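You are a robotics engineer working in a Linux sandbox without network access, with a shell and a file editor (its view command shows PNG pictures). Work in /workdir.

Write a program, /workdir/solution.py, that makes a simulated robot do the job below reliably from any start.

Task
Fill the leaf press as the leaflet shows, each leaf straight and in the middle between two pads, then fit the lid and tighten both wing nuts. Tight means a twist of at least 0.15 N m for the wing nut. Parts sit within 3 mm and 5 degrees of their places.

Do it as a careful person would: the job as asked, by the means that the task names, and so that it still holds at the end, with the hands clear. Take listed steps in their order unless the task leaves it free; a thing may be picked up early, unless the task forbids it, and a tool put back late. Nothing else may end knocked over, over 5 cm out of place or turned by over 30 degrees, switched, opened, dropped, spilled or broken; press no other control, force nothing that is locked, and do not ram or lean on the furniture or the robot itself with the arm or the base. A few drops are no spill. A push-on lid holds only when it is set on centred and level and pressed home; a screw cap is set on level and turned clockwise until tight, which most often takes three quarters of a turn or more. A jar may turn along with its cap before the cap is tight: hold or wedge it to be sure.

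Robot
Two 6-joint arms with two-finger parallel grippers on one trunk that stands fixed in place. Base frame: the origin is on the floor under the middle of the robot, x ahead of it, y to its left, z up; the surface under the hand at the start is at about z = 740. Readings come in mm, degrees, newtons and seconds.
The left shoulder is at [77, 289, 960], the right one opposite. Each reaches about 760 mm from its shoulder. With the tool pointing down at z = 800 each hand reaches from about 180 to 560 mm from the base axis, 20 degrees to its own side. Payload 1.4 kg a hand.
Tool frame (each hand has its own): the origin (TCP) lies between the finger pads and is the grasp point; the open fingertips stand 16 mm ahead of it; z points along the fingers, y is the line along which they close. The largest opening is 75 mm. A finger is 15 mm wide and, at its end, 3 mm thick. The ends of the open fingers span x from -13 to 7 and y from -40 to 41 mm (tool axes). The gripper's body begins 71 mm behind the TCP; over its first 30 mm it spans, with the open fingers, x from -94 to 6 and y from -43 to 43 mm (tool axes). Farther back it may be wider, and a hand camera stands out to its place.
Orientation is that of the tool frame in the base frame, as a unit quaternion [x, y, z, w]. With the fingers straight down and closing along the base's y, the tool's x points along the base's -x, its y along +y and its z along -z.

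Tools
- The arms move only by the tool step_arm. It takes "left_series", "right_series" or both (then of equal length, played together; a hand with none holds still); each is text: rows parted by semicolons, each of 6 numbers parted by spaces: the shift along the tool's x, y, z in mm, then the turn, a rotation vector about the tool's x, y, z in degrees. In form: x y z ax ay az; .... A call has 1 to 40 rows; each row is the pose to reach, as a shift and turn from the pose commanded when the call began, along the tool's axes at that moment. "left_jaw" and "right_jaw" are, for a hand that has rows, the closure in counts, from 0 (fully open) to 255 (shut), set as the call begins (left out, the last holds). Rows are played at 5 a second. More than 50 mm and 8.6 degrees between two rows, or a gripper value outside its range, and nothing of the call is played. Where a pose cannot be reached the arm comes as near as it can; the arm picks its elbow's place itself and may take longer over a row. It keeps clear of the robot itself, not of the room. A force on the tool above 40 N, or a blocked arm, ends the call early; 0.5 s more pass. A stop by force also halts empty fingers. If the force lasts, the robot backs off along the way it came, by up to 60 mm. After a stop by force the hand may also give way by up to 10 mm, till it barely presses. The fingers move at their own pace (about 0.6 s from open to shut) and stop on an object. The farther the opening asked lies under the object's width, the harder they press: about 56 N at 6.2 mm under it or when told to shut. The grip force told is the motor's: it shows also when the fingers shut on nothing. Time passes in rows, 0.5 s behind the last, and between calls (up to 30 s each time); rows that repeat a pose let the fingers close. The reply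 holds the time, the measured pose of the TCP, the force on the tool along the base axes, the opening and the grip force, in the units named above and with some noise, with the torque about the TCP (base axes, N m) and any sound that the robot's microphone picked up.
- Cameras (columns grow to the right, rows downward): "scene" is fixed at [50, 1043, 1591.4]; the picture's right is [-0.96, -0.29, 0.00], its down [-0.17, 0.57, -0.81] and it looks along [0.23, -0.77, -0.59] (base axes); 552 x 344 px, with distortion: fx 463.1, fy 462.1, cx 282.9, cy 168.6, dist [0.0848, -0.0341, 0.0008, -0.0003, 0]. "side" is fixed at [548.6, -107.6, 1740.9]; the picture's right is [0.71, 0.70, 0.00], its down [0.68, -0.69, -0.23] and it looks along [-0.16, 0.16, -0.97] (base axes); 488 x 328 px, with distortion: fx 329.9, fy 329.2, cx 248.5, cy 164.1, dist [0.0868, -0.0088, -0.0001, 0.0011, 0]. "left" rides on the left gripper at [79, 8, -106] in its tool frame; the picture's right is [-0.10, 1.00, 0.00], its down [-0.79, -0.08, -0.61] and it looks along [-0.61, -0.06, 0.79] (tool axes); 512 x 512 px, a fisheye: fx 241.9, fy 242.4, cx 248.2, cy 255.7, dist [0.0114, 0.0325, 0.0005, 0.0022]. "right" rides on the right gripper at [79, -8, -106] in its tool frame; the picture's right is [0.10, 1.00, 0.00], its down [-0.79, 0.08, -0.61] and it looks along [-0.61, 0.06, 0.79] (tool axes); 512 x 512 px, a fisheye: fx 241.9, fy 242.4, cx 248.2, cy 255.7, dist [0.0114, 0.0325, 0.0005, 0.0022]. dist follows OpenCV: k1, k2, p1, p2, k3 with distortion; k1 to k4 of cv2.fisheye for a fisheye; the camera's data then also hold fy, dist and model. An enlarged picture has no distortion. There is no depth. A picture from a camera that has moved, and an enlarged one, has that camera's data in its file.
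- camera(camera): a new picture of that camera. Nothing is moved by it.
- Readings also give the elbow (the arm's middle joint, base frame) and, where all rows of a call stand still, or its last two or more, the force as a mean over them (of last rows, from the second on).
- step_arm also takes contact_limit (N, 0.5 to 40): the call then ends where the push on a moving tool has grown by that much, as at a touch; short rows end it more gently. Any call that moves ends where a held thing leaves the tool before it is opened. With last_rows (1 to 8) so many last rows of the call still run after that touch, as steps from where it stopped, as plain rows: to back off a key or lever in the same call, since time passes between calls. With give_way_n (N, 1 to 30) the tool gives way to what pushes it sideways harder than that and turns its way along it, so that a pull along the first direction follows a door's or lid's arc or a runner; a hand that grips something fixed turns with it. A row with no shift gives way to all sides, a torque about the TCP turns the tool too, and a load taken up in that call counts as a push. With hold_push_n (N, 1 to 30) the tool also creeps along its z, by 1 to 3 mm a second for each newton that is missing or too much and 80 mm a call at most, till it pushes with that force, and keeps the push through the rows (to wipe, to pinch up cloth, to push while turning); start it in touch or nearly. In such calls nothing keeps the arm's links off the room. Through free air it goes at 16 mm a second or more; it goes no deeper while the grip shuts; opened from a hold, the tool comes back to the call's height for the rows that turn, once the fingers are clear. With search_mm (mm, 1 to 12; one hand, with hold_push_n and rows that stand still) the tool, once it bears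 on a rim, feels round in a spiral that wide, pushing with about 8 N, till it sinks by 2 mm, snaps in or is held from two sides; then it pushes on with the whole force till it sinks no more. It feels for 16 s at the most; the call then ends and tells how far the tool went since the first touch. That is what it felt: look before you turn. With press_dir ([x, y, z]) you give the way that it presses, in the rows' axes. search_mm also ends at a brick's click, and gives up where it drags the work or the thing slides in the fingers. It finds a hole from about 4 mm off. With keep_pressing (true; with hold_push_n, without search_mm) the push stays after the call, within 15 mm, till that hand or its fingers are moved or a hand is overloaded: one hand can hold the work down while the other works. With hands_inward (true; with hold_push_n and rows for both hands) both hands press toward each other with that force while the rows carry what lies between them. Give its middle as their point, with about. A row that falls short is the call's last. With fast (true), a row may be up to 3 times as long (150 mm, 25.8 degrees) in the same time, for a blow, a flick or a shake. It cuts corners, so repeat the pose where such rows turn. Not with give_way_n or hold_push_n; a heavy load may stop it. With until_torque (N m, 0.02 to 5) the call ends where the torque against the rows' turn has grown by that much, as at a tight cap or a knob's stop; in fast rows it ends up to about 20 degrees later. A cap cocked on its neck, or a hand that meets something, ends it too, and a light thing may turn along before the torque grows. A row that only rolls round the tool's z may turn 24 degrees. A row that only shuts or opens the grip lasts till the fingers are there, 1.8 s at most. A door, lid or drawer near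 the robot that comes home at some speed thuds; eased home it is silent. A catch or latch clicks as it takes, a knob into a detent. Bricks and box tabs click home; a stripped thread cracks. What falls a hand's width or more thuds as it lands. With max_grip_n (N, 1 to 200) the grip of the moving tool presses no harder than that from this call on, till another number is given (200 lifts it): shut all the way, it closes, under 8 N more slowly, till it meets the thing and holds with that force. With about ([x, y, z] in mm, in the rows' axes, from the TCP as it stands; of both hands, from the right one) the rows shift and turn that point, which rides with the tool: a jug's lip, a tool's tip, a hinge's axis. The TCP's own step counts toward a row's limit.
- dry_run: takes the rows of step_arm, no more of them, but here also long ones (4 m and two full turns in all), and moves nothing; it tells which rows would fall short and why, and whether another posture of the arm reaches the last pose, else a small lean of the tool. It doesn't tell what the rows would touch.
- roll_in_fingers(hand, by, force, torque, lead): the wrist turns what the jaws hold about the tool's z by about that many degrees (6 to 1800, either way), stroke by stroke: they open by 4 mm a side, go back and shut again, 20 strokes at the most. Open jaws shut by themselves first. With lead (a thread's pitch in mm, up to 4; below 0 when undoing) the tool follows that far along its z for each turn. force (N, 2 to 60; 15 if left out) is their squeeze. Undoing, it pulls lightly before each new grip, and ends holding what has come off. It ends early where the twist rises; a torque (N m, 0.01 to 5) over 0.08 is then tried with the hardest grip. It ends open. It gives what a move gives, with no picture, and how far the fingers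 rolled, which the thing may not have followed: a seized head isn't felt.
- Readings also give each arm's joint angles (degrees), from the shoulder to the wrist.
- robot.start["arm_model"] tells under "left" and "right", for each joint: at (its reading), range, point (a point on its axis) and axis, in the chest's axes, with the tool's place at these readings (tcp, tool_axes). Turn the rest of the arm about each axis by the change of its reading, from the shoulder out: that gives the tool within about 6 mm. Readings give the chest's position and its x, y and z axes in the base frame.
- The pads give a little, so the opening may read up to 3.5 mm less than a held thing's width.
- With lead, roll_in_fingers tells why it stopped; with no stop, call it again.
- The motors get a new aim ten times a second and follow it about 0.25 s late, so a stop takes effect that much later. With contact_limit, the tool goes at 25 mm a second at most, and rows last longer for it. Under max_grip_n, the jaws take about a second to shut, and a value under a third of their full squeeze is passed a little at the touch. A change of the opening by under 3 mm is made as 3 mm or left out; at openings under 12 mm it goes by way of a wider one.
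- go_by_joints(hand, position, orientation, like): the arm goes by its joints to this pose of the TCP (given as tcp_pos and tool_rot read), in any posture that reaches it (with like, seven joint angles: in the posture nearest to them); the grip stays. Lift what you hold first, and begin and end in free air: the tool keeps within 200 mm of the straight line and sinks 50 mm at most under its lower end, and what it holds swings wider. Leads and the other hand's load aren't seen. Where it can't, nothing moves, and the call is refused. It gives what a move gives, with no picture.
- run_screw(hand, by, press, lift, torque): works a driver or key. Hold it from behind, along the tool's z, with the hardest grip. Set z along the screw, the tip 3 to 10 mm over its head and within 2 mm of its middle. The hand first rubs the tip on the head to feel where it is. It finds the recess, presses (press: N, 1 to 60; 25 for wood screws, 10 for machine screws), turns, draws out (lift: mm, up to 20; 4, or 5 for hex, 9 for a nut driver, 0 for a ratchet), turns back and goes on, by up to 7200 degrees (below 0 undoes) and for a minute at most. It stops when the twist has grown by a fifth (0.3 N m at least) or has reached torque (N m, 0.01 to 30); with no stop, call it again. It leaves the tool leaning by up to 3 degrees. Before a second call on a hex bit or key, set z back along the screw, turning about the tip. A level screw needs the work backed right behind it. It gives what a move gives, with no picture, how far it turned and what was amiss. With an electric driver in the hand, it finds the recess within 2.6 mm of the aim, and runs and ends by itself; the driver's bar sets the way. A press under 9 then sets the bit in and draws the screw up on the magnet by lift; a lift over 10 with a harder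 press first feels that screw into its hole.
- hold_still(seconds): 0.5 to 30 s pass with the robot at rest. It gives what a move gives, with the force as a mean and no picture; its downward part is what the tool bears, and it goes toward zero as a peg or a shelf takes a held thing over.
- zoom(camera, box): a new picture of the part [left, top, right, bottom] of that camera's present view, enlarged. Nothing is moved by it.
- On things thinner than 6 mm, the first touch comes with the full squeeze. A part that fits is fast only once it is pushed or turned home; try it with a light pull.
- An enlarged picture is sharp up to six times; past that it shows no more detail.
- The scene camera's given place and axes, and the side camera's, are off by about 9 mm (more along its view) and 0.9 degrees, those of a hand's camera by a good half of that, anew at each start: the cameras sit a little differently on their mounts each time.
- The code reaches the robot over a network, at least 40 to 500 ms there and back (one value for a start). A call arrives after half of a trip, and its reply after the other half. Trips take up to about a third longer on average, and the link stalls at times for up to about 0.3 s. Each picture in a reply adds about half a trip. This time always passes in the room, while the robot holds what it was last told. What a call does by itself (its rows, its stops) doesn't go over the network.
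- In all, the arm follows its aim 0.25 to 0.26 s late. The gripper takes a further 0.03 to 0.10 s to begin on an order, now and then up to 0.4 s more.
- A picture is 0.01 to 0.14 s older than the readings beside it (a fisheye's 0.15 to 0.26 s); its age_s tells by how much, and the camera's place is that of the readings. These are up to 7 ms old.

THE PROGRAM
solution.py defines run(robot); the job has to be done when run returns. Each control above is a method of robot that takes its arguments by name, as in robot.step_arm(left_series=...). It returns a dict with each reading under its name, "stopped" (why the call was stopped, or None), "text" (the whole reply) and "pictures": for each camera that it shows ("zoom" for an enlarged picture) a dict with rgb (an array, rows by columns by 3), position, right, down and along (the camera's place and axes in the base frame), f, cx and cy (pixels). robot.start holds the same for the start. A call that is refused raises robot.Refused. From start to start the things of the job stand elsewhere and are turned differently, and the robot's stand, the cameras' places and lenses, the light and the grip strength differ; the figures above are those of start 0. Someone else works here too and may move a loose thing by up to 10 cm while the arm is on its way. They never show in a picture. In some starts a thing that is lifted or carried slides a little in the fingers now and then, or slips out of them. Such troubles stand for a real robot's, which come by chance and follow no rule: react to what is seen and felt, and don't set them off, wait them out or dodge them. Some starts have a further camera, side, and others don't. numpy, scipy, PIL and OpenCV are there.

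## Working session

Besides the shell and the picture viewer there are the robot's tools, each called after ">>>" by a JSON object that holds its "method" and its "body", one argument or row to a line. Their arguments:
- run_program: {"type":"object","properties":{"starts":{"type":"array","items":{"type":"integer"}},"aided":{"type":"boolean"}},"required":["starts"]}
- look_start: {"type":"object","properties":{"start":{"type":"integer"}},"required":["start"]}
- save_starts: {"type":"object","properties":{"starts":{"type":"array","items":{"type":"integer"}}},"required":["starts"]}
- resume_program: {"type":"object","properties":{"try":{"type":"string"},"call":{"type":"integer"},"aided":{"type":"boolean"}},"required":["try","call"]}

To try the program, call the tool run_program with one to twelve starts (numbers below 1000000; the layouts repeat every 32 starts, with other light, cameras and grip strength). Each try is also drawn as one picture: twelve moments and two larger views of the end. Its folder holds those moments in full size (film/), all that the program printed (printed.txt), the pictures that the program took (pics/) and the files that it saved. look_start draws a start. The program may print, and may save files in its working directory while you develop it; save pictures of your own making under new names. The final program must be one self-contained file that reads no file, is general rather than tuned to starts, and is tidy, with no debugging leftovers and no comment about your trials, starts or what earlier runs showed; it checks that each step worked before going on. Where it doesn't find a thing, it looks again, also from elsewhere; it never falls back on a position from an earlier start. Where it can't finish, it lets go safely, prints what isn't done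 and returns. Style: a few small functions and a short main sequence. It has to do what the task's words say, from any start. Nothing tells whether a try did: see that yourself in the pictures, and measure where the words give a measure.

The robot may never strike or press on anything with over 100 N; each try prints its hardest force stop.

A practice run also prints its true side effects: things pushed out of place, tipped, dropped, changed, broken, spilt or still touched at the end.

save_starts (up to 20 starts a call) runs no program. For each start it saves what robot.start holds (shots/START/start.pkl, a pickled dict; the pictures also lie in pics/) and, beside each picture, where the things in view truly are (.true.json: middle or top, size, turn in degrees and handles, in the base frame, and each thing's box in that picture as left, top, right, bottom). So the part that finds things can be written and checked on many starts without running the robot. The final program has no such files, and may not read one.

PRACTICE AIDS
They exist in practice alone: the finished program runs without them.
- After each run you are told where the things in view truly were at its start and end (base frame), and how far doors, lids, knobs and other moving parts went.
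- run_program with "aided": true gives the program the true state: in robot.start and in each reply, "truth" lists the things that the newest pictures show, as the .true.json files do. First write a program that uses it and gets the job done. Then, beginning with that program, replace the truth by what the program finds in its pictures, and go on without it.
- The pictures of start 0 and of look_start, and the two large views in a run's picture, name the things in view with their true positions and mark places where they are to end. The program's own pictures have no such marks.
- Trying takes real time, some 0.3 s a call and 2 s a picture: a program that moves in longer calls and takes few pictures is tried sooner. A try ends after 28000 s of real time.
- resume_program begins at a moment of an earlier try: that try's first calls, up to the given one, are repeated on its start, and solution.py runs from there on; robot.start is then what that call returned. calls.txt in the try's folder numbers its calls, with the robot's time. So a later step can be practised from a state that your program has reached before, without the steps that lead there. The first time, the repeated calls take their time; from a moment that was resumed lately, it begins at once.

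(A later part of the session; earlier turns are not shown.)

```bash
cd /workdir; cat src/f_layers.py
```

```text
# ---------------------------------------------------------------- carrying flat parts

LOW_CRUISE = 28
"""How far a part is lifted to clear the rests and the nuts."""
LEAF_PLAY = 2.2
"""How far off the middle a leaf may lie before it is taken up again."""


def grasps(kind, exact):
    """Ways to hold a flat part by its long edges, in its own frame; exact ones show all of it to the camera."""
    places = (0, -10, 10) if exact else (0, -10, 10, -45, 45, -62, 62, -70, 70)
    if kind.is_leaf:
        places = [STATIONS[np.argmax(BLADES[kind.shape.material])]]
    tilts = (0, 10, 20, -10, -20) if exact else (0, 10, 20, 30, 38, 45, 48, -10, -20)
    for along, tilt in sorted(product(places, tilts), key=lambda way: 2 * abs(way[0]) + abs(way[1])):
        for flip in (0, 180):
            yield tips_at(along, 0, -kind.depth, flip, tilt)


def opening(kind):
    return kind.width + (12 if kind.is_leaf else 16)


def off_the_floor(cell, kind, pose, grasp):
    """The grasp, raised as far as the fingertips need. A leaf that lies flat on something needs them to touch it."""
    floor = lowest(pose, kind.corners * [1, 1, 0])
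    if kind is BASE:
        floor -= FEET
    elif floor > TABLE + REST / 2 and not covered(cell.press, HALF_LENGTH, HALF_WIDTH)[cells_of(pose[:3, 3])]:
        floor -= REST
    depth = floor + (-1.5 if kind.is_leaf else 0.7) - lowest(pose @ grasp, fingertips(opening(kind)))
    return shift(z=max(depth, 0)) @ grasp


def plan_move(cell, kind, pose, goals, into_press=False):
    """An arm, a grasp and the first of the goals to which they can bring the part, or None."""
    here = cell.chart.heights(None if kind is BASE or apart(pose, cell.press) < 30 else cell.press)
    there = cell.chart.heights() if into_press else here
    lift = shift(z=BOLT_TOP + 2 - cell.filling if into_press else LOW_CRUISE - 10)
    holds = [off_the_floor(cell, kind, pose, grasp) for grasp in grasps(kind, into_press)]
    holds = [grasp for grasp in holds if spares_bolts(pose @ grasp, cell.press, opening(kind))]
    arms, spare = cell.by_distance(pose[:3, 3]), 7 * (1 + cell.misses % 4)
    for group in ([arm] for arm in arms) if into_press else [arms]:
        ways = [(arm, grasp) for grasp, arm in product(holds, group)
                if clears(pose @ grasp, here) and arm.can_grasp(pose @ grasp, spare)]
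        for goal, (arm, grasp) in product(goals, ways):
            if clears(goal @ grasp, there) and arm.reaches(goal @ grasp) and arm.can_grasp(lift @ goal @ grasp, 12):
                return arm, grasp, goal
    return None


def pick(cell, arm, kind, pose, grasp):
    """Takes hold of a part that was seen at this pose. Returns its pose in the hand, or None if it lies elsewhere."""
    cell.use(arm).travel(arm.over(pose @ grasp, 50), opening(kind))
    if kind is BASE:
        seen = None if cell.sight_press(arm) is None else cell.press
    else:
        seen = cell.sight(arm, kind, pose, known=True)
    if seen is None or apart(seen, pose) > 25 or abs(wrap(yaw_of(seen) - yaw_of(pose))) > 12:
        return None
    hand = seen @ off_the_floor(cell, kind, seen, grasp)
    if not arm.reaches(hand, shift(z=6) @ hand, room=0.6):
        cell.misses += 1
        return None
    cell.misses = 0
    arm.settle(hand, within=1.2, tries=2)
    blocked = arm.pose[2, 3] - hand[2, 3]
    if blocked > 3:
        arm.settle(shift(z=blocked - 1.5) @ hand, tries=1)
    held = inv(arm.pose) @ seen
    arm.take(kind.squeeze, carry(held, kind.shape.points))
    if not kind.width - 7 < arm.width < kind.width + 3:
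        raise Trouble(f"the {kind.name} is not between the fingers")
    return held


def set_down(arm, hand, width, lift=LOW_CRUISE):
    """Carries what the hand holds low over the table to this pose of the hand, and lets go."""
    arm.travel(arm.over(hand, 14), height=hand[2, 3] + lift)
    arm.slide(hand, step=5)
    arm.release(width)
    arm.rise(45)


def raking_path(kind, pose, pull, hand, along, behind):
    """The hands that set the fingertips behind a part's long edge, draw it along and leave it, and where it then is."""
    side, way = -np.sign(pose[:2, 1] @ pull), norm(pull)
    edge = level(*carry(pose, [along, side * kind.width / 2, kind.thickness]), yaw_of(pose) + side * 90)
    room = edge[2, 3] - min(lowest(pose, kind.corners), TABLE)
    depth = min(8, max(room - 1, 3)) if behind > 0 else 6
    path = (behind, 5), (behind, -depth), (min(behind, 0) - way, -depth), (min(behind, 0) - way + 6, 12)
    hands = [edge @ shift(x + 4, 0, z) @ hand for x, z in path]
    return hands, edge @ shift(-0.4 * way if along else -way) @ inv(edge) @ pose


def raking_ways(cell, kind, pose):
    """Arm, opening and path details that bring a part out from the beam, or else nearer, the lid by its nearer end."""
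    for behind, arm in product((14, 9, 4, -12), cell.by_distance(pose[:3, 3])):
        if pose[0, 3] < BEAM_FRONT + 115:
            for lean, yaw in product((25, 35), (90, -90)):
                yield arm, 0, (np.array([45, 0]), turn(y=-lean) @ tips_at(0, 0, 0, yaw), 0, behind)
            continue
        along = min((-55, 55), key=lambda x: arm.distance(carry(pose, [x, 0, 0]))) if kind is LID else 0
        way = 40 if along else np.clip(arm.distance(pose[:3, 3]) - 460, 40, 95)
        pull = -way * turn(z=arm.bearing(pose[:3, 3]))[:2, 0]
        for tilt in (30, 38, 44, 48):
            yield arm, 20 if along else OPEN, (pull, tips_at(0, 0, 0, 0, tilt), along, behind)


def rake(cell, kind, pose):
    """Draws a part into reach with the fingertips. Returns about where it then is."""
    heights = cell.chart.heights(cell.press)
    for arm, width, details in raking_ways(cell, kind, pose):
        path = raking_path(kind, pose, *details)[0]
        if clears(path[1], heights, width) and arm.reaches(*path, path[0] @ shift(z=-45), width=width):
            cell.use(arm).release(width)
            arm.travel(path[0] @ shift(z=-45))
            seen = cell.sight(arm, kind, pose, known=True)
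            if seen is None or apart(seen, pose) > 20:
                return pose
            path, then = raking_path(kind, seen, *details)
            if arm.reaches(*path, room=0.6, width=width):
                for hand in path:
                    arm.slide(hand, step=6)
                return then
    raise Trouble(f"the {kind.name} lies out of reach")


def spare_places(cell, kind, pose):
    """Bare places on the table for a loose part, the handiest first."""
    places = cell.chart.places(HALF_LENGTH, HALF_WIDTH, range(0, 180, 30), cell.press)
    reach = np.min([norm(places[:, :2] - arm.pivots[0, :2], axis=1) for arm in cell.arms], axis=0)
    cramped = np.maximum(110 - norm(places[:, :2] - cell.press[:2, 3], axis=1), 0)
    cost = (2 * np.maximum(abs(reach - 380) - 50, 0) + 0.2 * norm(places[:, :2] - pose[:2, 3], axis=1)
            + 2 * cramped - 3 * np.minimum(places[:, 3], 35))
    return [level(x, y, TABLE, yaw + flip) for x, y, yaw, _ in places[np.argsort(cost)[:40]] for flip in (0, 180)]


def move_aside(cell, kind, pose):
    """Brings a part to where it is in nobody's way and easy to take. Returns about where it then is."""
    plan = None if kind.is_leaf else plan_move(cell, kind, pose, spare_places(cell, kind, pose))
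    if plan is None:
        return rake(cell, kind, pose)
    arm, grasp, goal = plan
    held = pick(cell, arm, kind, pose, grasp)
    if held is None:
        return pose
    arm.rise(LOW_CRUISE + 10)
    set_down(arm, goal @ inv(arm.measure_load(kind.shape, held)), OPEN, lift=75)
    return goal


def free_the_leaves(cell):
    """Moves the lid aside if it lies on a leaf or too close to one."""
    lid = None
    for _ in range(4):
        lid = cell.lid = cell.locate(LID, lid)
        arm = cell.use(cell.nearest_arm(lid[:3, 3]))
        arm.face(lid[:3, 3], 130)
        rgb, valid = from_above(arm.look(), REST + LEAF)
        leaves = np.any([colour_mask(colour, rgb) for colour in BLADES], axis=0) & valid
        leaves = cv2.morphologyEx(leaves.astype(np.uint8), cv2.MORPH_OPEN, disc(5)) > 0
        if not (leaves & covered(flattened(lid), HALF_LENGTH + 16, HALF_WIDTH + 16)).any():
            return
        lid = move_aside(cell, LID, lid)
    raise Trouble("the lid cannot be moved off the leaves")


# ---------------------------------------------------------------- filling the press

def places_in_press(cell, kind):
    """Both ways round in which a layer can lie; leaves point the same way if they can."""
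    return [cell.press @ turn(z=flip) @ shift(z=cell.filling) for flip in (cell.leaf_flip, 180 - cell.leaf_flip)]


def askance(cell, arm, hand):
    """This pose of the hand, shifted along the press so that the camera does not look straight down a bolt."""
    camera = (inv(cell.press) @ hand @ arm.mount)[0, 3]
    inner, outer = min(abs(camera), BOLT_X - 30), max(abs(camera), BOLT_X + 30)
    views = [cell.press @ shift(np.sign(camera) * x - camera) @ inv(cell.press) @ hand
             for x in ((inner, outer) if abs(camera) < BOLT_X else (outer, inner))]
    return next((T for T in views if arm.reaches(T, shift(z=8) @ T)), hand)


def aim_at_press(cell, arm, hand):
    """Measures the press with the empty hand nearly where it will hold the part. Returns whether it was there."""
    before, view = cell.press, askance(cell, arm, hand)
    cell.use(arm).travel(shift(z=8) @ view, OPEN)
    arm.settle(view, tries=1)
    if cell.sight_press(arm) is None:
        cell.hint = cell.press @ shift(z=cell.filling)
        cell.find_press()
        return False
    return apart(cell.press, before) < 12


def hides_press(cell, pose):
    return (covered(cell.press, HALF_LENGTH, HALF_WIDTH) & covered(flattened(pose), HALF_LENGTH, HALF_WIDTH)).any()


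def fetch(cell, kind):
    """Finds a part and lifts it. Returns the arm, the part's pose in the hand and which way round it will lie."""
    for _ in range(9):
        pose = cell.hint = cell.locate(kind, cell.hint)
        plan = plan_move(cell, kind, pose, places_in_press(cell, kind), into_press=True)
        if plan is None or not kind.is_leaf and hides_press(cell, pose):
            cell.hint = rake_or_move(cell, kind, pose)
            continue
        arm, grasp, goal = plan
        flip = abs(round(wrap(yaw_of(goal) - yaw_of(cell.press))))
        if kind.is_leaf:
            cell.leaf_flip = flip
        elif not aim_at_press(cell, arm, shift(z=BOLT_TOP + 4 - cell.filling) @ goal @ grasp):
            continue
        held = pick(cell, arm, kind, pose, grasp)
        if held is not None:
            arm.rise(LOW_CRUISE)
            return arm, arm.measure_load(kind.shape, held), flip
    raise Trouble(f"the {kind.name} cannot be picked up")


def rake_or_move(cell, kind, pose):
    arm = cell.nearest_arm(pose[:3, 3])
    crosswise = abs(wrap(yaw_of(pose) - arm.bearing(pose[:3, 3]), 180)) > 50
    if kind is BLOTTER and crosswise and arm.distance(pose[:3, 3]) > 490:
        return rake(cell, kind, pose)
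    return move_aside(cell, kind, pose)


def side_views(cell, arm, held, flip):
    """Hands that hold the part beside the press, so that the camera sees both bolts. They lean only if they must."""
    back = -np.sign((inv(held) @ arm.mount)[0, 3])
    above = cell.press @ turn(z=flip) @ shift(z=BOLT_TOP + 12)
    sides = sorted((-1, 1), key=lambda side: abs(arm.distance(carry(above, [0, 80 * side, 0])) - 380))
    views = (above @ shift(back * x, side * y, lean / 2) @ turn(x=side * lean) @ inv(held)
             for lean, (x, y), side in product((0, 12, 24), ((30, 82), (0, 72)), sides))
    return [T for T in views if arm.reaches(T)]


def look_past_load(cell, arm, held, flip):
    """Measures the press with a part in the hand, unless there is no room beside it."""
    for attempt in range(4):
        views = side_views(cell, arm, held, flip)
        if not views:
            return
        view = views[attempt % len(views)]
        cell.use(arm).travel(view, height=view[2, 3] + 12)
        if cell.sight_press(arm) is not None:
            return
        cell.find_press()
    raise Trouble("the press cannot be measured")


def side_view_error(cell, arm, held, flip):
    """Checks that the press is still where the empty hand saw it, and tells how far off the look past the load is."""
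    exact = cell.press
    look_past_load(cell, arm, held, flip)
    error = inv(cell.press) @ exact
    return error if norm(error[:2, 3]) < 4.5 and abs(yaw_of(error)) < 2 else np.eye(4)


def low_over(kind, held, place, floor):
    """The hand that holds a part just over its place, with the fingertips off the layer beneath."""
    hand = place @ inv(held)
    return shift(z=3.5 + max(floor - lowest(hand, fingertips(kind.width)), 0)) @ hand


def thread_on(cell, arm, kind, held, flip):
    """Lowers a pad or the lid over both bolts, trying a little to each side if it stays on their tips."""
    error = side_view_error(cell, arm, held, flip)
    for x, y in ((0, 0), (0, 0), (0, 1.8), (0, -1.8), (1.8, 0), (-1.8, 0)):
        press = cell.press @ error @ turn(z=flip)
        tips = press @ shift(x, y, BOLT_TOP)
        arm.slide(tips @ shift(z=12) @ inv(held), step=20)
        held = arm.measure_load(kind.shape, held)
        arm.settle(tips @ shift(z=4) @ inv(held), within=0.6)
        arm.slide(tips @ shift(z=-7) @ inv(held), step=2)
        now = arm.measure_load(kind.shape, held)
        if carry(inv(tips) @ arm.pose @ now, [[-BOLT_X, 0, 0], [BOLT_X, 0, 0]])[:, 2].max() < -3.2:
            arm.slide(low_over(kind, now, press @ shift(z=cell.filling), press[2, 3] + cell.stack), step=4)
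            return
        arm.rise(30)
        held = arm.measure_load(kind.shape, now)
        look_past_load(cell, arm, held, flip)
    raise Trouble(f"the {kind.name} does not go over the bolts")


def lay_leaf(cell, arm, kind, held, flip):
    """Brings a leaf down over the middle of the top pad, which shows all round it."""
    def place():
        return cell.press @ turn(z=flip) @ shift(z=cell.filling)

    def low():
        return low_over(kind, held, place(), place()[2, 3])

    def high():
        return place() @ shift(z=BOLT_TOP + 12 - cell.filling) @ inv(held)

    for _ in range(2):
        cell.use(arm).travel(askance(cell, arm, high()), height=high()[2, 3] + 12)
        view = cell.sight_press(arm)
        if view is not None:
            break
        look_past_load(cell, arm, held, flip)
    held = arm.measure_load(kind.shape, held, view=view)
    arm.slide(high(), step=20)
    arm.slide(shift(z=6) @ low(), step=8)
    for attempt in range(9):
        view = cell.sight_press(arm)
        held = arm.measure_load(kind.shape, held, view=view)
        off = to_six(inv(place()) @ arm.pose @ held)
        if view is not None and attempt and norm(off[:2]) < 0.45 + 0.12 * attempt and abs(off[5]) < 1.2:
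            return
        arm.settle(low(), within=0.45, tries=3)
    raise Trouble(f"the {kind.name} cannot be brought over the middle of the press")


def view_with(cell, kind):
    """A picture of the press if it looks as it would with one more layer, or else None."""
    arm, before, least = cell.working_arm(), cell.press, 0.7 if kind.is_leaf else 0.8
    cell.layers.append(kind)
    try:
        view = cell.sight_press(arm, least=least) or cell.walk_round(arm, least)
    finally:
        cell.layers.pop()
    if abs(wrap(yaw_of(cell.press) - yaw_of(before))) > 8:
        cell.press, view = before, None
    return view


def lies_right(cell, kind):
    """Whether the layer that comes next is seen to lie in its place."""
    view = view_with(cell, kind)
    if view is None:
        return False
    place = places_in_press(cell, kind)[0]
    if kind is BLOTTER:
        return not lies_open(view, cell.layers[-1] if cell.layers else BASE, place)
    spread, play = ((8, 8, 0.4, 0.5, 0.5, 8), LEAF_PLAY) if kind.is_leaf else ((8, 8, 4, 2, 2, 8), 6.0)
    found = best_fit(view, kind.shape, nearby(place, 5, 4), spread)
    off = to_six(inv(place) @ found.pose)
    return found.score > 0.7 and norm(off[:2]) < play and -4 < off[2] < 7 and norm(off[3:]) < 4


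def add_layer(cell, kind):
    """Puts the next layer into the press until it lies right, as one that has slipped out over it may do already."""
    for _ in range(5):
        if cell.hint is not None and apart(cell.hint, cell.press) < 40 and lies_right(cell, kind):
            return cell.layers.append(kind)
        arm, held, flip = fetch(cell, kind)
        (lay_leaf if kind.is_leaf else thread_on)(cell, arm, kind, held, flip)
        cell.hint = places_in_press(cell, kind)[0]
        arm.let_fall(arm.width + 13, 55)
    raise Trouble(f"the {kind.name} does not lie right")


# ---------------------------------------------------------------- when a step fails

def persist(step, cell, *details, tries=5):
    """Repeats a step, from empty hands, until it works."""
    cell.hint = None
    for _ in range(tries - 1):
        try:
            return step(cell, *details)
        except Trouble as trouble:
            print(f"Trying again, because {trouble}.")
            empty_hands(cell)
    return step(cell, *details)


def put_back(cell, arm):
    """Returns a part to where it was taken from, unless it has slipped out, and notes about where it then is."""
    def beneath(hand):
        return level(*carry(hand, middle)[:2], TABLE + REST, yaw_of(hand))

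    middle, source = arm.holding[0].mean(0), arm.source
    cell.hint = beneath(arm.pose)
    if source is not None:
        arm.play([arm.aim] * 8)
        if arm.width > 2:
            set_down(cell.use(arm), shift(z=1) @ source, min(arm.width + 16, OPEN), lift=90)
            cell.hint = beneath(source)
    arm.holding = []


def empty_hands(cell):
    """Puts back whatever the hands hold and lifts them clear."""
    for arm in cell.arms:
        for _ in range(3):
            if arm.holding:
                with suppress(Trouble):
                    put_back(cell, arm)
        if arm not in cell.parked:
            with suppress(Trouble):
                cell.let_go(arm)
                arm.release(min(arm.width + 16, OPEN))
                arm.rise(50)
```

```bash
cd /workdir; cat src/g_nuts.py src/z_main.py
```

```text
# ---------------------------------------------------------------- where the press stands

HUB_GRIP = 2.5
"""How far above a nut's underside the fingertips hold its hub."""
NUT_IN_HAND = (3, 1, 4, 1, 4, 3)
AROUND_WINGS = 54.0
SEATING_TRIES = [(0, 0), (-2.2, 0), (2.2, 0), (-1.1, 1.9), (-1.1, -1.9), (1.1, 1.9), (1.1, -1.9), (0, 0)]
PITCH, TIGHT = 1.0, 0.25
SNUG_TURNS = 5.0
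"""How far the first nut is run down before the second follows, so that the lid stays level."""


def own_end(press, arm):
    """Where along the press the bolt on this arm's side stands."""
    return np.sign(press[1, 0]) * arm.sign * BOLT_X


def can_turn(arm, press, end, room=SCANT):
    """Whether this arm can give a nut on that bolt more than half a turn."""
    tip = carry(press, [end, 0, BOLT_TOP])
    return arm.reaches(*[tips_at(*tip + 24 * UP, arm.bearing(tip) + yaw) for yaw in (100, 45, 0, -45, -90)], room=room)


def steadying_hand(press, arm, heights, least_room=SCANT):
    """How this arm can hold its own end of the press, base and all, leaning away from the other end, or None."""
    end = press @ turn(z=90 + 90 * np.sign(press[1, 0]) * arm.sign)
    for room, tilt in product((AMPLE, least_room), (48, 45, 42)):
        hand = end @ tips_at(9 - HALF_LENGTH, 0, 1, 0, tilt)
        if clears(hand, heights) and arm.reaches(hand, shift(z=70) @ hand, room=room):
            return hand
    return None


def suits(cell, press, room=AMPLE):
    """Whether both arms reach the press, and each can turn the nut on its side while the other holds on."""
    full = cell.layers == LAYERS
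    heights = cell.chart.heights() if full else np.full(AREA.shape[:2], TABLE)
    if abs(press[1, 0]) < 0.6 or not (full or all(arm.distance(press[:3, 3]) < 490 for arm in cell.arms)):
        return False
    return all(can_turn(arm, press, own_end(press, arm), room) and steadying_hand(press, arm, heights, room) is not None
               for arm in cell.arms)


def press_places(cell):
    """Bare places for the press, the best first. It is best across the table and between the arms."""
    places = cell.chart.places(HALF_LENGTH, HALF_WIDTH, range(0, 180, 10))
    ends = BOLT_X * np.c_[np.cos(np.radians(places[:, 2])), np.sin(np.radians(places[:, 2]))]
    bolts, middles = ([norm(places[:, :2] + share * arm.sign * ends - arm.pivots[0, :2], axis=1) for arm in cell.arms]
                      for share in (1, 0))
    common = 0.05 * norm(places[:, :2] - cell.press[:2, 3], axis=1) - 2.5 * np.minimum(places[:, 3], 45)
    common += np.maximum(np.max(middles, axis=0) - 440, 0) + np.maximum(270 - places[:, 0], 0)
    across = np.maximum(abs(np.array(bolts) - 350) - 70, 0).sum(0) + np.maximum(abs(places[:, 2] - 90) - 15, 0)
    best = [level(x, y, TABLE + FEET, yaw) for x, y, yaw, _ in places[np.argsort(common + across)[:40]]]
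    best = [T for T in best if suits(cell, T)][:8]
    if cell.layers != LAYERS:
        best += [level(x, y, TABLE + FEET, yaw) for x, y, yaw, _ in places[np.argsort(common)[:8]]]
    return best


def place_press(cell):
    """Moves the press, if need be, to where both arms can work on it."""
    if suits(cell, cell.press, SCANT if cell.layers else AMPLE):
        return
    cell.survey()
    cell.check_press(cell.nearest_arm(cell.press[:3, 3]))
    plan = plan_move(cell, BASE, cell.press, [T @ turn(z=flip) for T in press_places(cell) for flip in (0, 180)])
    if plan is None:
        raise Trouble("there is no room for the press within reach of both hands")
    arm, grasp, goal = plan
    held = pick(cell, arm, BASE, cell.press, grasp)
    if held is None:
        raise Trouble("the press has been moved")
    set_down(arm, shift(z=0.5) @ goal @ inv(held), OPEN)
    cell.press = goal
    cell.check_press(arm)
    if apart(cell.press, goal) > 10:
        raise Trouble("the press is not where it was put")


# ---------------------------------------------------------------- loose nuts

def sight_nut(cell, arm, place, margin=25):
    """Looks closely at a loose nut that may be at this place. Returns its pose or None."""
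    hiding = [cylinder(end, 22, FULL, BOLT_TOP + 22) for end in cell.nuts]
    if place[2] < TABLE + FULL / 2:
        hiding.append(box(HALF_LENGTH + 2, HALF_WIDTH + 2, 0, FULL))
    view = arm.look_closely(place + box(20, 20, 0, 20), margin, [carry(cell.press, piece) for piece in hiding])
    found = fit_nut(view, place)
    on_bolt = min(apart(found.pose, cell.press @ shift(end)) for end in ENDS) < 5
    return found.pose if found.score > 0.75 and not on_bolt else None


def middle_of(nut):
    """The place under a nut on what bears it, which is the table or the lid."""
    x, y, z = carry(nut, [0, 0, 10])
    return np.array([x, y, TABLE if z < TABLE + 35 else TABLE + FEET + FULL])


def nut_candidates(cell, hint):
    """Places on the table and the lid where a loose nut may lie, each with an arm that sees it and a margin."""
    if hint is not None:
        arm = cell.use(cell.nearest_arm(hint))
        arm.face(hint, 110)
        yield arm, hint, 35
    for side in (0, 1):
        for arm, view in cell.lookouts(side):
            for place in spot_nuts(view, cell.press):
                yield arm, place, 25
        arm = cell.nearest_arm(cell.press[:3, 3])
        cell.check_press(arm)
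        for x in (-40, 0, 40):
            yield arm, carry(cell.press, [x, 0, FULL]), 35


def locate_nut(cell, hint):
    for arm, place, margin in nut_candidates(cell, hint):
        nut = sight_nut(cell, arm, place, margin)
        if nut is not None:
            return nut
    raise Trouble("no loose wing nut is to be seen")


def is_upright(nut):
    return tilt_of(nut) < 20


def nut_hand(nut, heading, tilt):
    """The hand that takes a loose nut, with the lowest corner of its fingertips beside the nut's middle."""
    x, y, _ = carry(nut, [0, 0, 13])
    z = lowest(nut, NUT.points) + (HUB_GRIP if is_upright(nut) else 0.6)
    ahead = 5.75 * np.cos(np.radians(tilt)) * np.clip(tilt / 30, -1, 1)
    return level(x, y, z, heading) @ tips_at(ahead, 0, 0, 0, tilt)


def can_take(arm, hand, heights):
    return clears(hand, heights) and arm.can_grasp(hand)


def hub_grasps(nut, arms, heights):
    """Those of these arms, each with a heading, that can take a standing nut from straight above."""
    ways = product(arms, (yaw_of(nut), yaw_of(nut) + 180)) if is_upright(nut) else ()
    return [(arm, heading) for arm, heading in ways if can_take(arm, nut_hand(nut, heading, 0), heights)]


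def uprighting_grasps(nut):
    """Heading and tilt of a hand that holds a lying nut by its wing tips, and the tilt that stands it up."""
    top = np.degrees(np.arctan2(nut[1, 2], nut[0, 2]))
    return [] if is_upright(nut) else [(top + 180, 47, -40), (top + 180, 47, -37), (top, -30, 56), (top, -30, 53)]


def plain_grasps(nut):
    """The same for a hand that only carries a nut."""
    return [(yaw_of(nut) + skew + quarter, tilt, tilt)
            for skew in (0, -22, 22, 45) for tilt in (0, 20, 35, 47) for quarter in (0, 180, 90, 270)]


def nut_plans(cell, nut, turners):
    """Ways to take a nut, the best first: arm, heading, tilt and the hand that puts it down again, if it has to.

    A nut is put down where one of the arms that are to turn it is nearer to taking it by its hub.
    """
    heights = cell.chart.heights(cell.press)
    for arm, heading in hub_grasps(nut, turners, heights):
        yield arm, heading, 0, None
    places = cell.chart.places(15, 15, [0], cell.press)
    reach = np.min([abs(norm(places[:, :2] - arm.pivots[0, :2], axis=1) - 380) for arm in turners], axis=0)
    cost = np.maximum(reach, 50) + 0.15 * norm(places[:, :2] - nut[:2, 3], axis=1) - 3 * np.minimum(places[:, 3], 40)
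    places = places[np.argsort(cost)][:400, :2]
    places = places[np.sort(np.unique(places // 40, axis=0, return_index=True)[1])]
    for (heading, tilt, put_tilt), arm in product(uprighting_grasps(nut) + plain_grasps(nut), cell.arms):
        hand = nut_hand(nut, heading, tilt)
        if not can_take(arm, hand, heights):
            continue
        for place, yaw in product(places, (0, -40, 40, -75, 75, -100, 100)):
            put = hand_at(*place, TABLE, arm.bearing(place) + yaw, put_tilt)
            put = shift(z=TABLE - 1.5 - lowest(put @ inv(hand) @ nut, NUT.points)) @ put
            then = put @ inv(hand) @ nut
            if tilt != put_tilt:
                then = level(*then[:2, 3], TABLE, yaw_of(then))
            if can_take(arm, put, heights) and is_handy(cell, then, turners, heights):
                yield arm, heading, tilt, put
                break


def is_handy(cell, nut, turners, heights):
    if is_upright(nut):
        return bool(hub_grasps(nut, turners, heights))
    return any(can_take(arm, nut_hand(nut, heading, tilt), heights)
               for (heading, tilt, _), arm in product(uprighting_grasps(nut)[:1], cell.arms))


def grip_nut(cell, arm, nut, heading, tilt, width):
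    """Takes a nut that was seen at this pose. Returns its pose in the hand, or None if it has been moved."""
    cell.use(arm).travel(arm.over(nut_hand(nut, heading, tilt), 40), width)
    seen = sight_nut(cell, arm, middle_of(nut))
    if seen is None or is_upright(seen) != is_upright(nut):
        return None
    turned = wrap(yaw_of(seen) - yaw_of(nut), 180 if is_upright(nut) else 360)
    if norm(middle_of(seen) - middle_of(nut)) > 18 or abs(turned) > 10:
        return None
    arm.settle(nut_hand(seen, heading + turned, tilt), within=0.8, tries=3)
    held = inv(arm.pose) @ seen
    arm.take(30, carry(held, NUT.points))
    arm.rise(30)
    if arm.width < 4:
        raise Trouble("the wing nut is not between the fingers")
    return held


def fetch_nut(cell, turners):
    """Takes a nut upright by its hub with one of these arms. Returns that arm and the nut's pose in its hand.

    Each way of taking it gets two chances before the next best one is tried.
    """
    hint = None
    for _ in range(9):
        nut = locate_nut(cell, hint)
        plans, hint = list(islice(nut_plans(cell, nut, turners), cell.misses // 2 + 1)), middle_of(nut)
        if not plans:
            raise Trouble("a wing nut lies where it cannot be taken")
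        arm, heading, tilt, put = plans[-1]
        cell.misses += 1
        held = grip_nut(cell, arm, nut, heading, tilt, 32 if put is None else AROUND_WINGS)
        if held is None:
            continue
        cell.misses = 0
        if put is None:
            return arm, arm.measure_load(NUT, held, spread=NUT_IN_HAND)
        arm.travel(arm.over(put, 12))
        arm.settle(put, tries=1)
        arm.release(arm.width + 16)
        arm.rise(40)
        hint = middle_of(put @ held)
    raise Trouble("no wing nut can be taken by its hub")


# ---------------------------------------------------------------- nuts on the bolts

def turn_about(arm, point, degrees, sink=0.0, step=7.0, **options):
    """Turns the hand about the upright line through a point. Returns why it stopped, or None."""
    start, q, postures = arm.pose, arm.q, []
    for share in np.linspace(0, 1, int(abs(degrees) / step) + 2)[1:]:
        q = arm.posture(shift(*point) @ level(0, 0, -sink * share, degrees * share) @ shift(*-point) @ start, q, 0.3)
        postures.append(q)
    arm.aim = arm.q
    return arm.play(postures + postures[-1:], **options)


def sight_upright_nut(arm, place, yaw=0.0):
    """The pose of a nut that should be on its bolt near this place."""
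    found = fit_nut(arm.look_closely(place + box(20, 20, 0, 20), margin=16), place, yaw)
    if found.score < 0.7 or tilt_of(found.pose) > 7 or norm(found.pose[:2, 3] - place[:2]) > 20:
        raise Trouble("a wing nut is not on its bolt")
    return flattened(found.pose, 6 * UP)


def aim_at_bolt(cell, arm, held, end):
    """Measures a bolt and the nut in the hand side by side. Returns the hand that joins them and the nut's pose."""
    def hand(point):
        return level(*point, arm.bearing(point) + 92 + yaw_of(DOWN @ held)) @ inv(held)

    for attempt in range(4):
        before, beside = cell.press, hand(carry(cell.press, [end, 0, BOLT_TOP + 16])) @ shift(-20)
        cell.use(arm).travel(shift(z=8) @ beside, height=CRUISE + 20)
        arm.settle(beside, tries=1)
        if cell.sight_press(arm) is None:
            cell.find_press()
        elif apart(cell.press, before) < 10:
            break
        if attempt == 3 or not can_turn(arm, cell.press, end):
            raise Trouble("the press has been moved")
    tip = carry(cell.press, [end, 0, BOLT_TOP])
    view = arm.look_closely(np.r_[carry(arm.pose @ held, NUT.points), [tip]], margin=11)
    held = arm.measure_load(NUT, held, spread=NUT_IN_HAND, view=view)
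    return hand(fit_tip(view, tip)), held


def seat_nut(arm, hand, held, side):
    """Sets the nut into the start of the thread, for which the hand should be about at this pose. Tells if it went in.

    A first touch with the nut's rim tells how high the tip is, and so how far along its line of sight the camera
    misjudged the nut. On the thread the nut sits lower than that.
    """
    on_rim = arm.land(hand @ shift(0, 5.5 * side, -7))
    sight = held[:3, 3] - arm.mount[:3, 3]
    hand = hand @ shift(*sight / sight[2] * (hand[2, 3] - on_rim))
    return any(arm.land(hand @ shift(x, y, -3.5)) < on_rim - 1 for x, y in SEATING_TRIES)


def start_nut(cell, arm, held, end):
    """Sets the nut in the hand on a bolt, gives it a first half turn and lets go."""
    for side in (1, -1):
        hand, held = aim_at_bolt(cell, arm, held, end)
        if seat_nut(arm, hand, held, side):
            break
    turn_about(arm, (arm.pose @ held)[:3, 3], -184, sink=2.5)
    arm.release(AROUND_WINGS)
    arm.rise(32)


def nut_place(cell, end):
    """Where the nut on this bolt should be after the turns that it has made."""
    return carry(cell.press, [end, 0, max(BOLT_TOP - 2 - PITCH * cell.nuts[end], FULL - 3)])


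def check_nut(cell, arm, end):
    """Makes sure that a nut stands on this bolt. A doubt is settled from other sides."""
    for yaw in (-80, 0, 70):
        cell.use(arm).face(carry(cell.press, [0.6 * end, 0, FULL]), 75, yaw)
        if cell.sight_press(arm) is None:
            cell.check_press(arm)
        place = nut_place(cell, end)
        with suppress(Trouble):
            if norm(sight_upright_nut(arm, place)[:3, 3] - place) < 9:
                return
    del cell.nuts[end]
    raise Trouble("a wing nut did not stay on its bolt")


def add_nuts(cell):
    """Fetches one nut after the other and starts each on a bare bolt."""
    while len(cell.nuts) < len(ENDS):
        place_press(cell)
        ways = [(arm, end) for end, arm in product(ENDS, cell.arms)
                if end not in cell.nuts and can_turn(arm, cell.press, end)]
        arm, held = fetch_nut(cell, [arm for arm, _ in ways])
        end = max((end for turner, end in ways if turner is arm), key=lambda end: end * own_end(cell.press, arm))
        try:
            start_nut(cell, arm, held, end)
        except Trouble as trouble:
            print(f"Looking for the wing nut, because {trouble}.")
            empty_hands(cell)
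        cell.nuts[end] = 0.0
        check_nut(cell, arm, end)


def steady(cell, arm):
    """Holds the press by this arm's end. If the other hand holds it, that lets go only then."""
    if cell.steadying is not cell.other(arm):
        cell.use(arm)
    for _ in range(3):
        hand = steadying_hand(cell.press, arm, cell.chart.heights())
        if hand is None:
            break
        grasp = inv(cell.press) @ hand
        arm.travel(shift(z=70) @ hand, OPEN, height=CRUISE + 35)
        far_part = shift(-np.sign(grasp[0, 3]) * 30)
        found = cell.fit_stack(arm, hidden=[carry(cell.press @ far_part, box(60, 45, FULL, FULL + 1))])[1]
        if found.score < 0.5 or apart(found.pose, cell.press) > 20:
            cell.check_press(arm)
            continue
        hand = flattened(found.pose, np.array([grasp[0, 3], 0, FULL])) @ grasp
        arm.slide(shift(z=6) @ hand)
        arm.settle(hand, within=1.0, tries=2)
        arm.grip(20)
        if abs(arm.width - 55) < 4:
            cell.let_go(cell.other(arm))
            cell.steadying, cell.parked = arm, set()
            return
        arm.release()
        arm.rise(70)
    raise Trouble("the press cannot be held")


def stroke_start(arm, nut):
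    """The hand that takes a nut on its bolt with as much clockwise travel as it can, and that travel."""
    bearing = arm.bearing(nut[:3, 3])
    start = min(wrap(yaw_of(nut) - bearing - 28, 180) + 28, 104)
    return tips_at(*nut[:3, 3] + (HUB_GRIP + 0.8) * UP, bearing + start), start + 94


def stroke(cell, arm, end, nut):
    """Grips the nut's hub and turns it by up to half a turn. Returns about where it then is, or None if it is tight."""
    bearing = arm.bearing(nut[:3, 3])
    swing = wrap(yaw_of(stroke_start(arm, nut)[0] @ DOWN) - bearing) - wrap(yaw_of(arm.pose @ DOWN) - bearing)
    turn_about(arm, nut[:3, 3], swing, step=16, fast=True)
    nut = sight_upright_nut(arm, nut[:3, 3], yaw_of(nut))
    hand, travel = stroke_start(arm, nut)
    arm.settle(hand, within=2.0, tries=2)
    arm.grip(45)
    if abs(arm.width - 2 * HUB_RADIUS) > 4:
        raise Trouble("the fingers are not on the wing nut's hub")
    held, stops = inv(arm.pose) @ nut, 0
    while travel > 15 and stops < 2:
        before = yaw_of(arm.pose)
        stopped = turn_about(arm, nut[:3, 3], -travel, PITCH * travel / 360, until_torque=TIGHT)
        turned = (before - yaw_of(arm.pose) + 30) % 360 - 30
        cell.nuts[end] += turned / 360
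        if stopped and "torque" not in stopped:
            raise Trouble(f"the {arm.side} hand was stopped as it turned a nut: {stopped}")
        travel, stops = travel - turned if stopped else 0, (stops if turned < 25 else 0) + bool(stopped)
    nut = flattened(arm.pose @ held)
    arm.release(AROUND_WINGS)
    return None if stops == 2 else nut


def screw_down(cell, arm, end, turns):
    """Turns the nut at one end until it has made so many turns or is tight, while the other hand holds the press."""
    steady(cell, cell.other(arm))
    place = nut_place(cell, end)
    arm.travel(tips_at(*place + 32 * UP, arm.bearing(place)), AROUND_WINGS, height=CRUISE + 20)
    nut = sight_upright_nut(arm, place)
    for _ in range(28):
        nut = stroke(cell, arm, end, nut)
        if nut is None or cell.nuts[end] > turns:
            return arm.rise(40)
    raise Trouble("a wing nut does not get tight")


def tighten(cell, end, turns=np.inf):
    """Screws a nut down. If that fails because it has come off, the next try begins by putting it on again."""
    add_nuts(cell)
    place_press(cell)
    arm = next(arm for arm in cell.arms if own_end(cell.press, arm) == end)
    try:
        screw_down(cell, arm, end, turns)
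    except Trouble:
        empty_hands(cell)
        check_nut(cell, arm, end)
        raise


def fill_and_close(cell):
    for arm in cell.arms:
        persist(Cell.align_camera, cell, arm)
    persist(Cell.find_press, cell, tries=2)
    persist(Cell.calibrate, cell, 4)
    persist(Cell.survey, cell)
    persist(place_press, cell)
    persist(Cell.calibrate, cell, 6)
    persist(free_the_leaves, cell)
    for kind in LAYERS:
        persist(add_layer, cell, kind, tries=8)
    persist(add_nuts, cell, tries=8)
    first, second = cell.nuts
    persist(tighten, cell, first, SNUG_TURNS)
    persist(tighten, cell, second)
    persist(tighten, cell, first)


def run(robot):
    cell = Cell(robot)
    try:
        fill_and_close(cell)
    except Trouble as trouble:
        print(f"Not done, because {trouble}.")
        empty_hands(cell)
    for arm in sorted(cell.arms, key=lambda arm: arm is cell.steadying):
        with suppress(Trouble):
            cell.park(arm)
```

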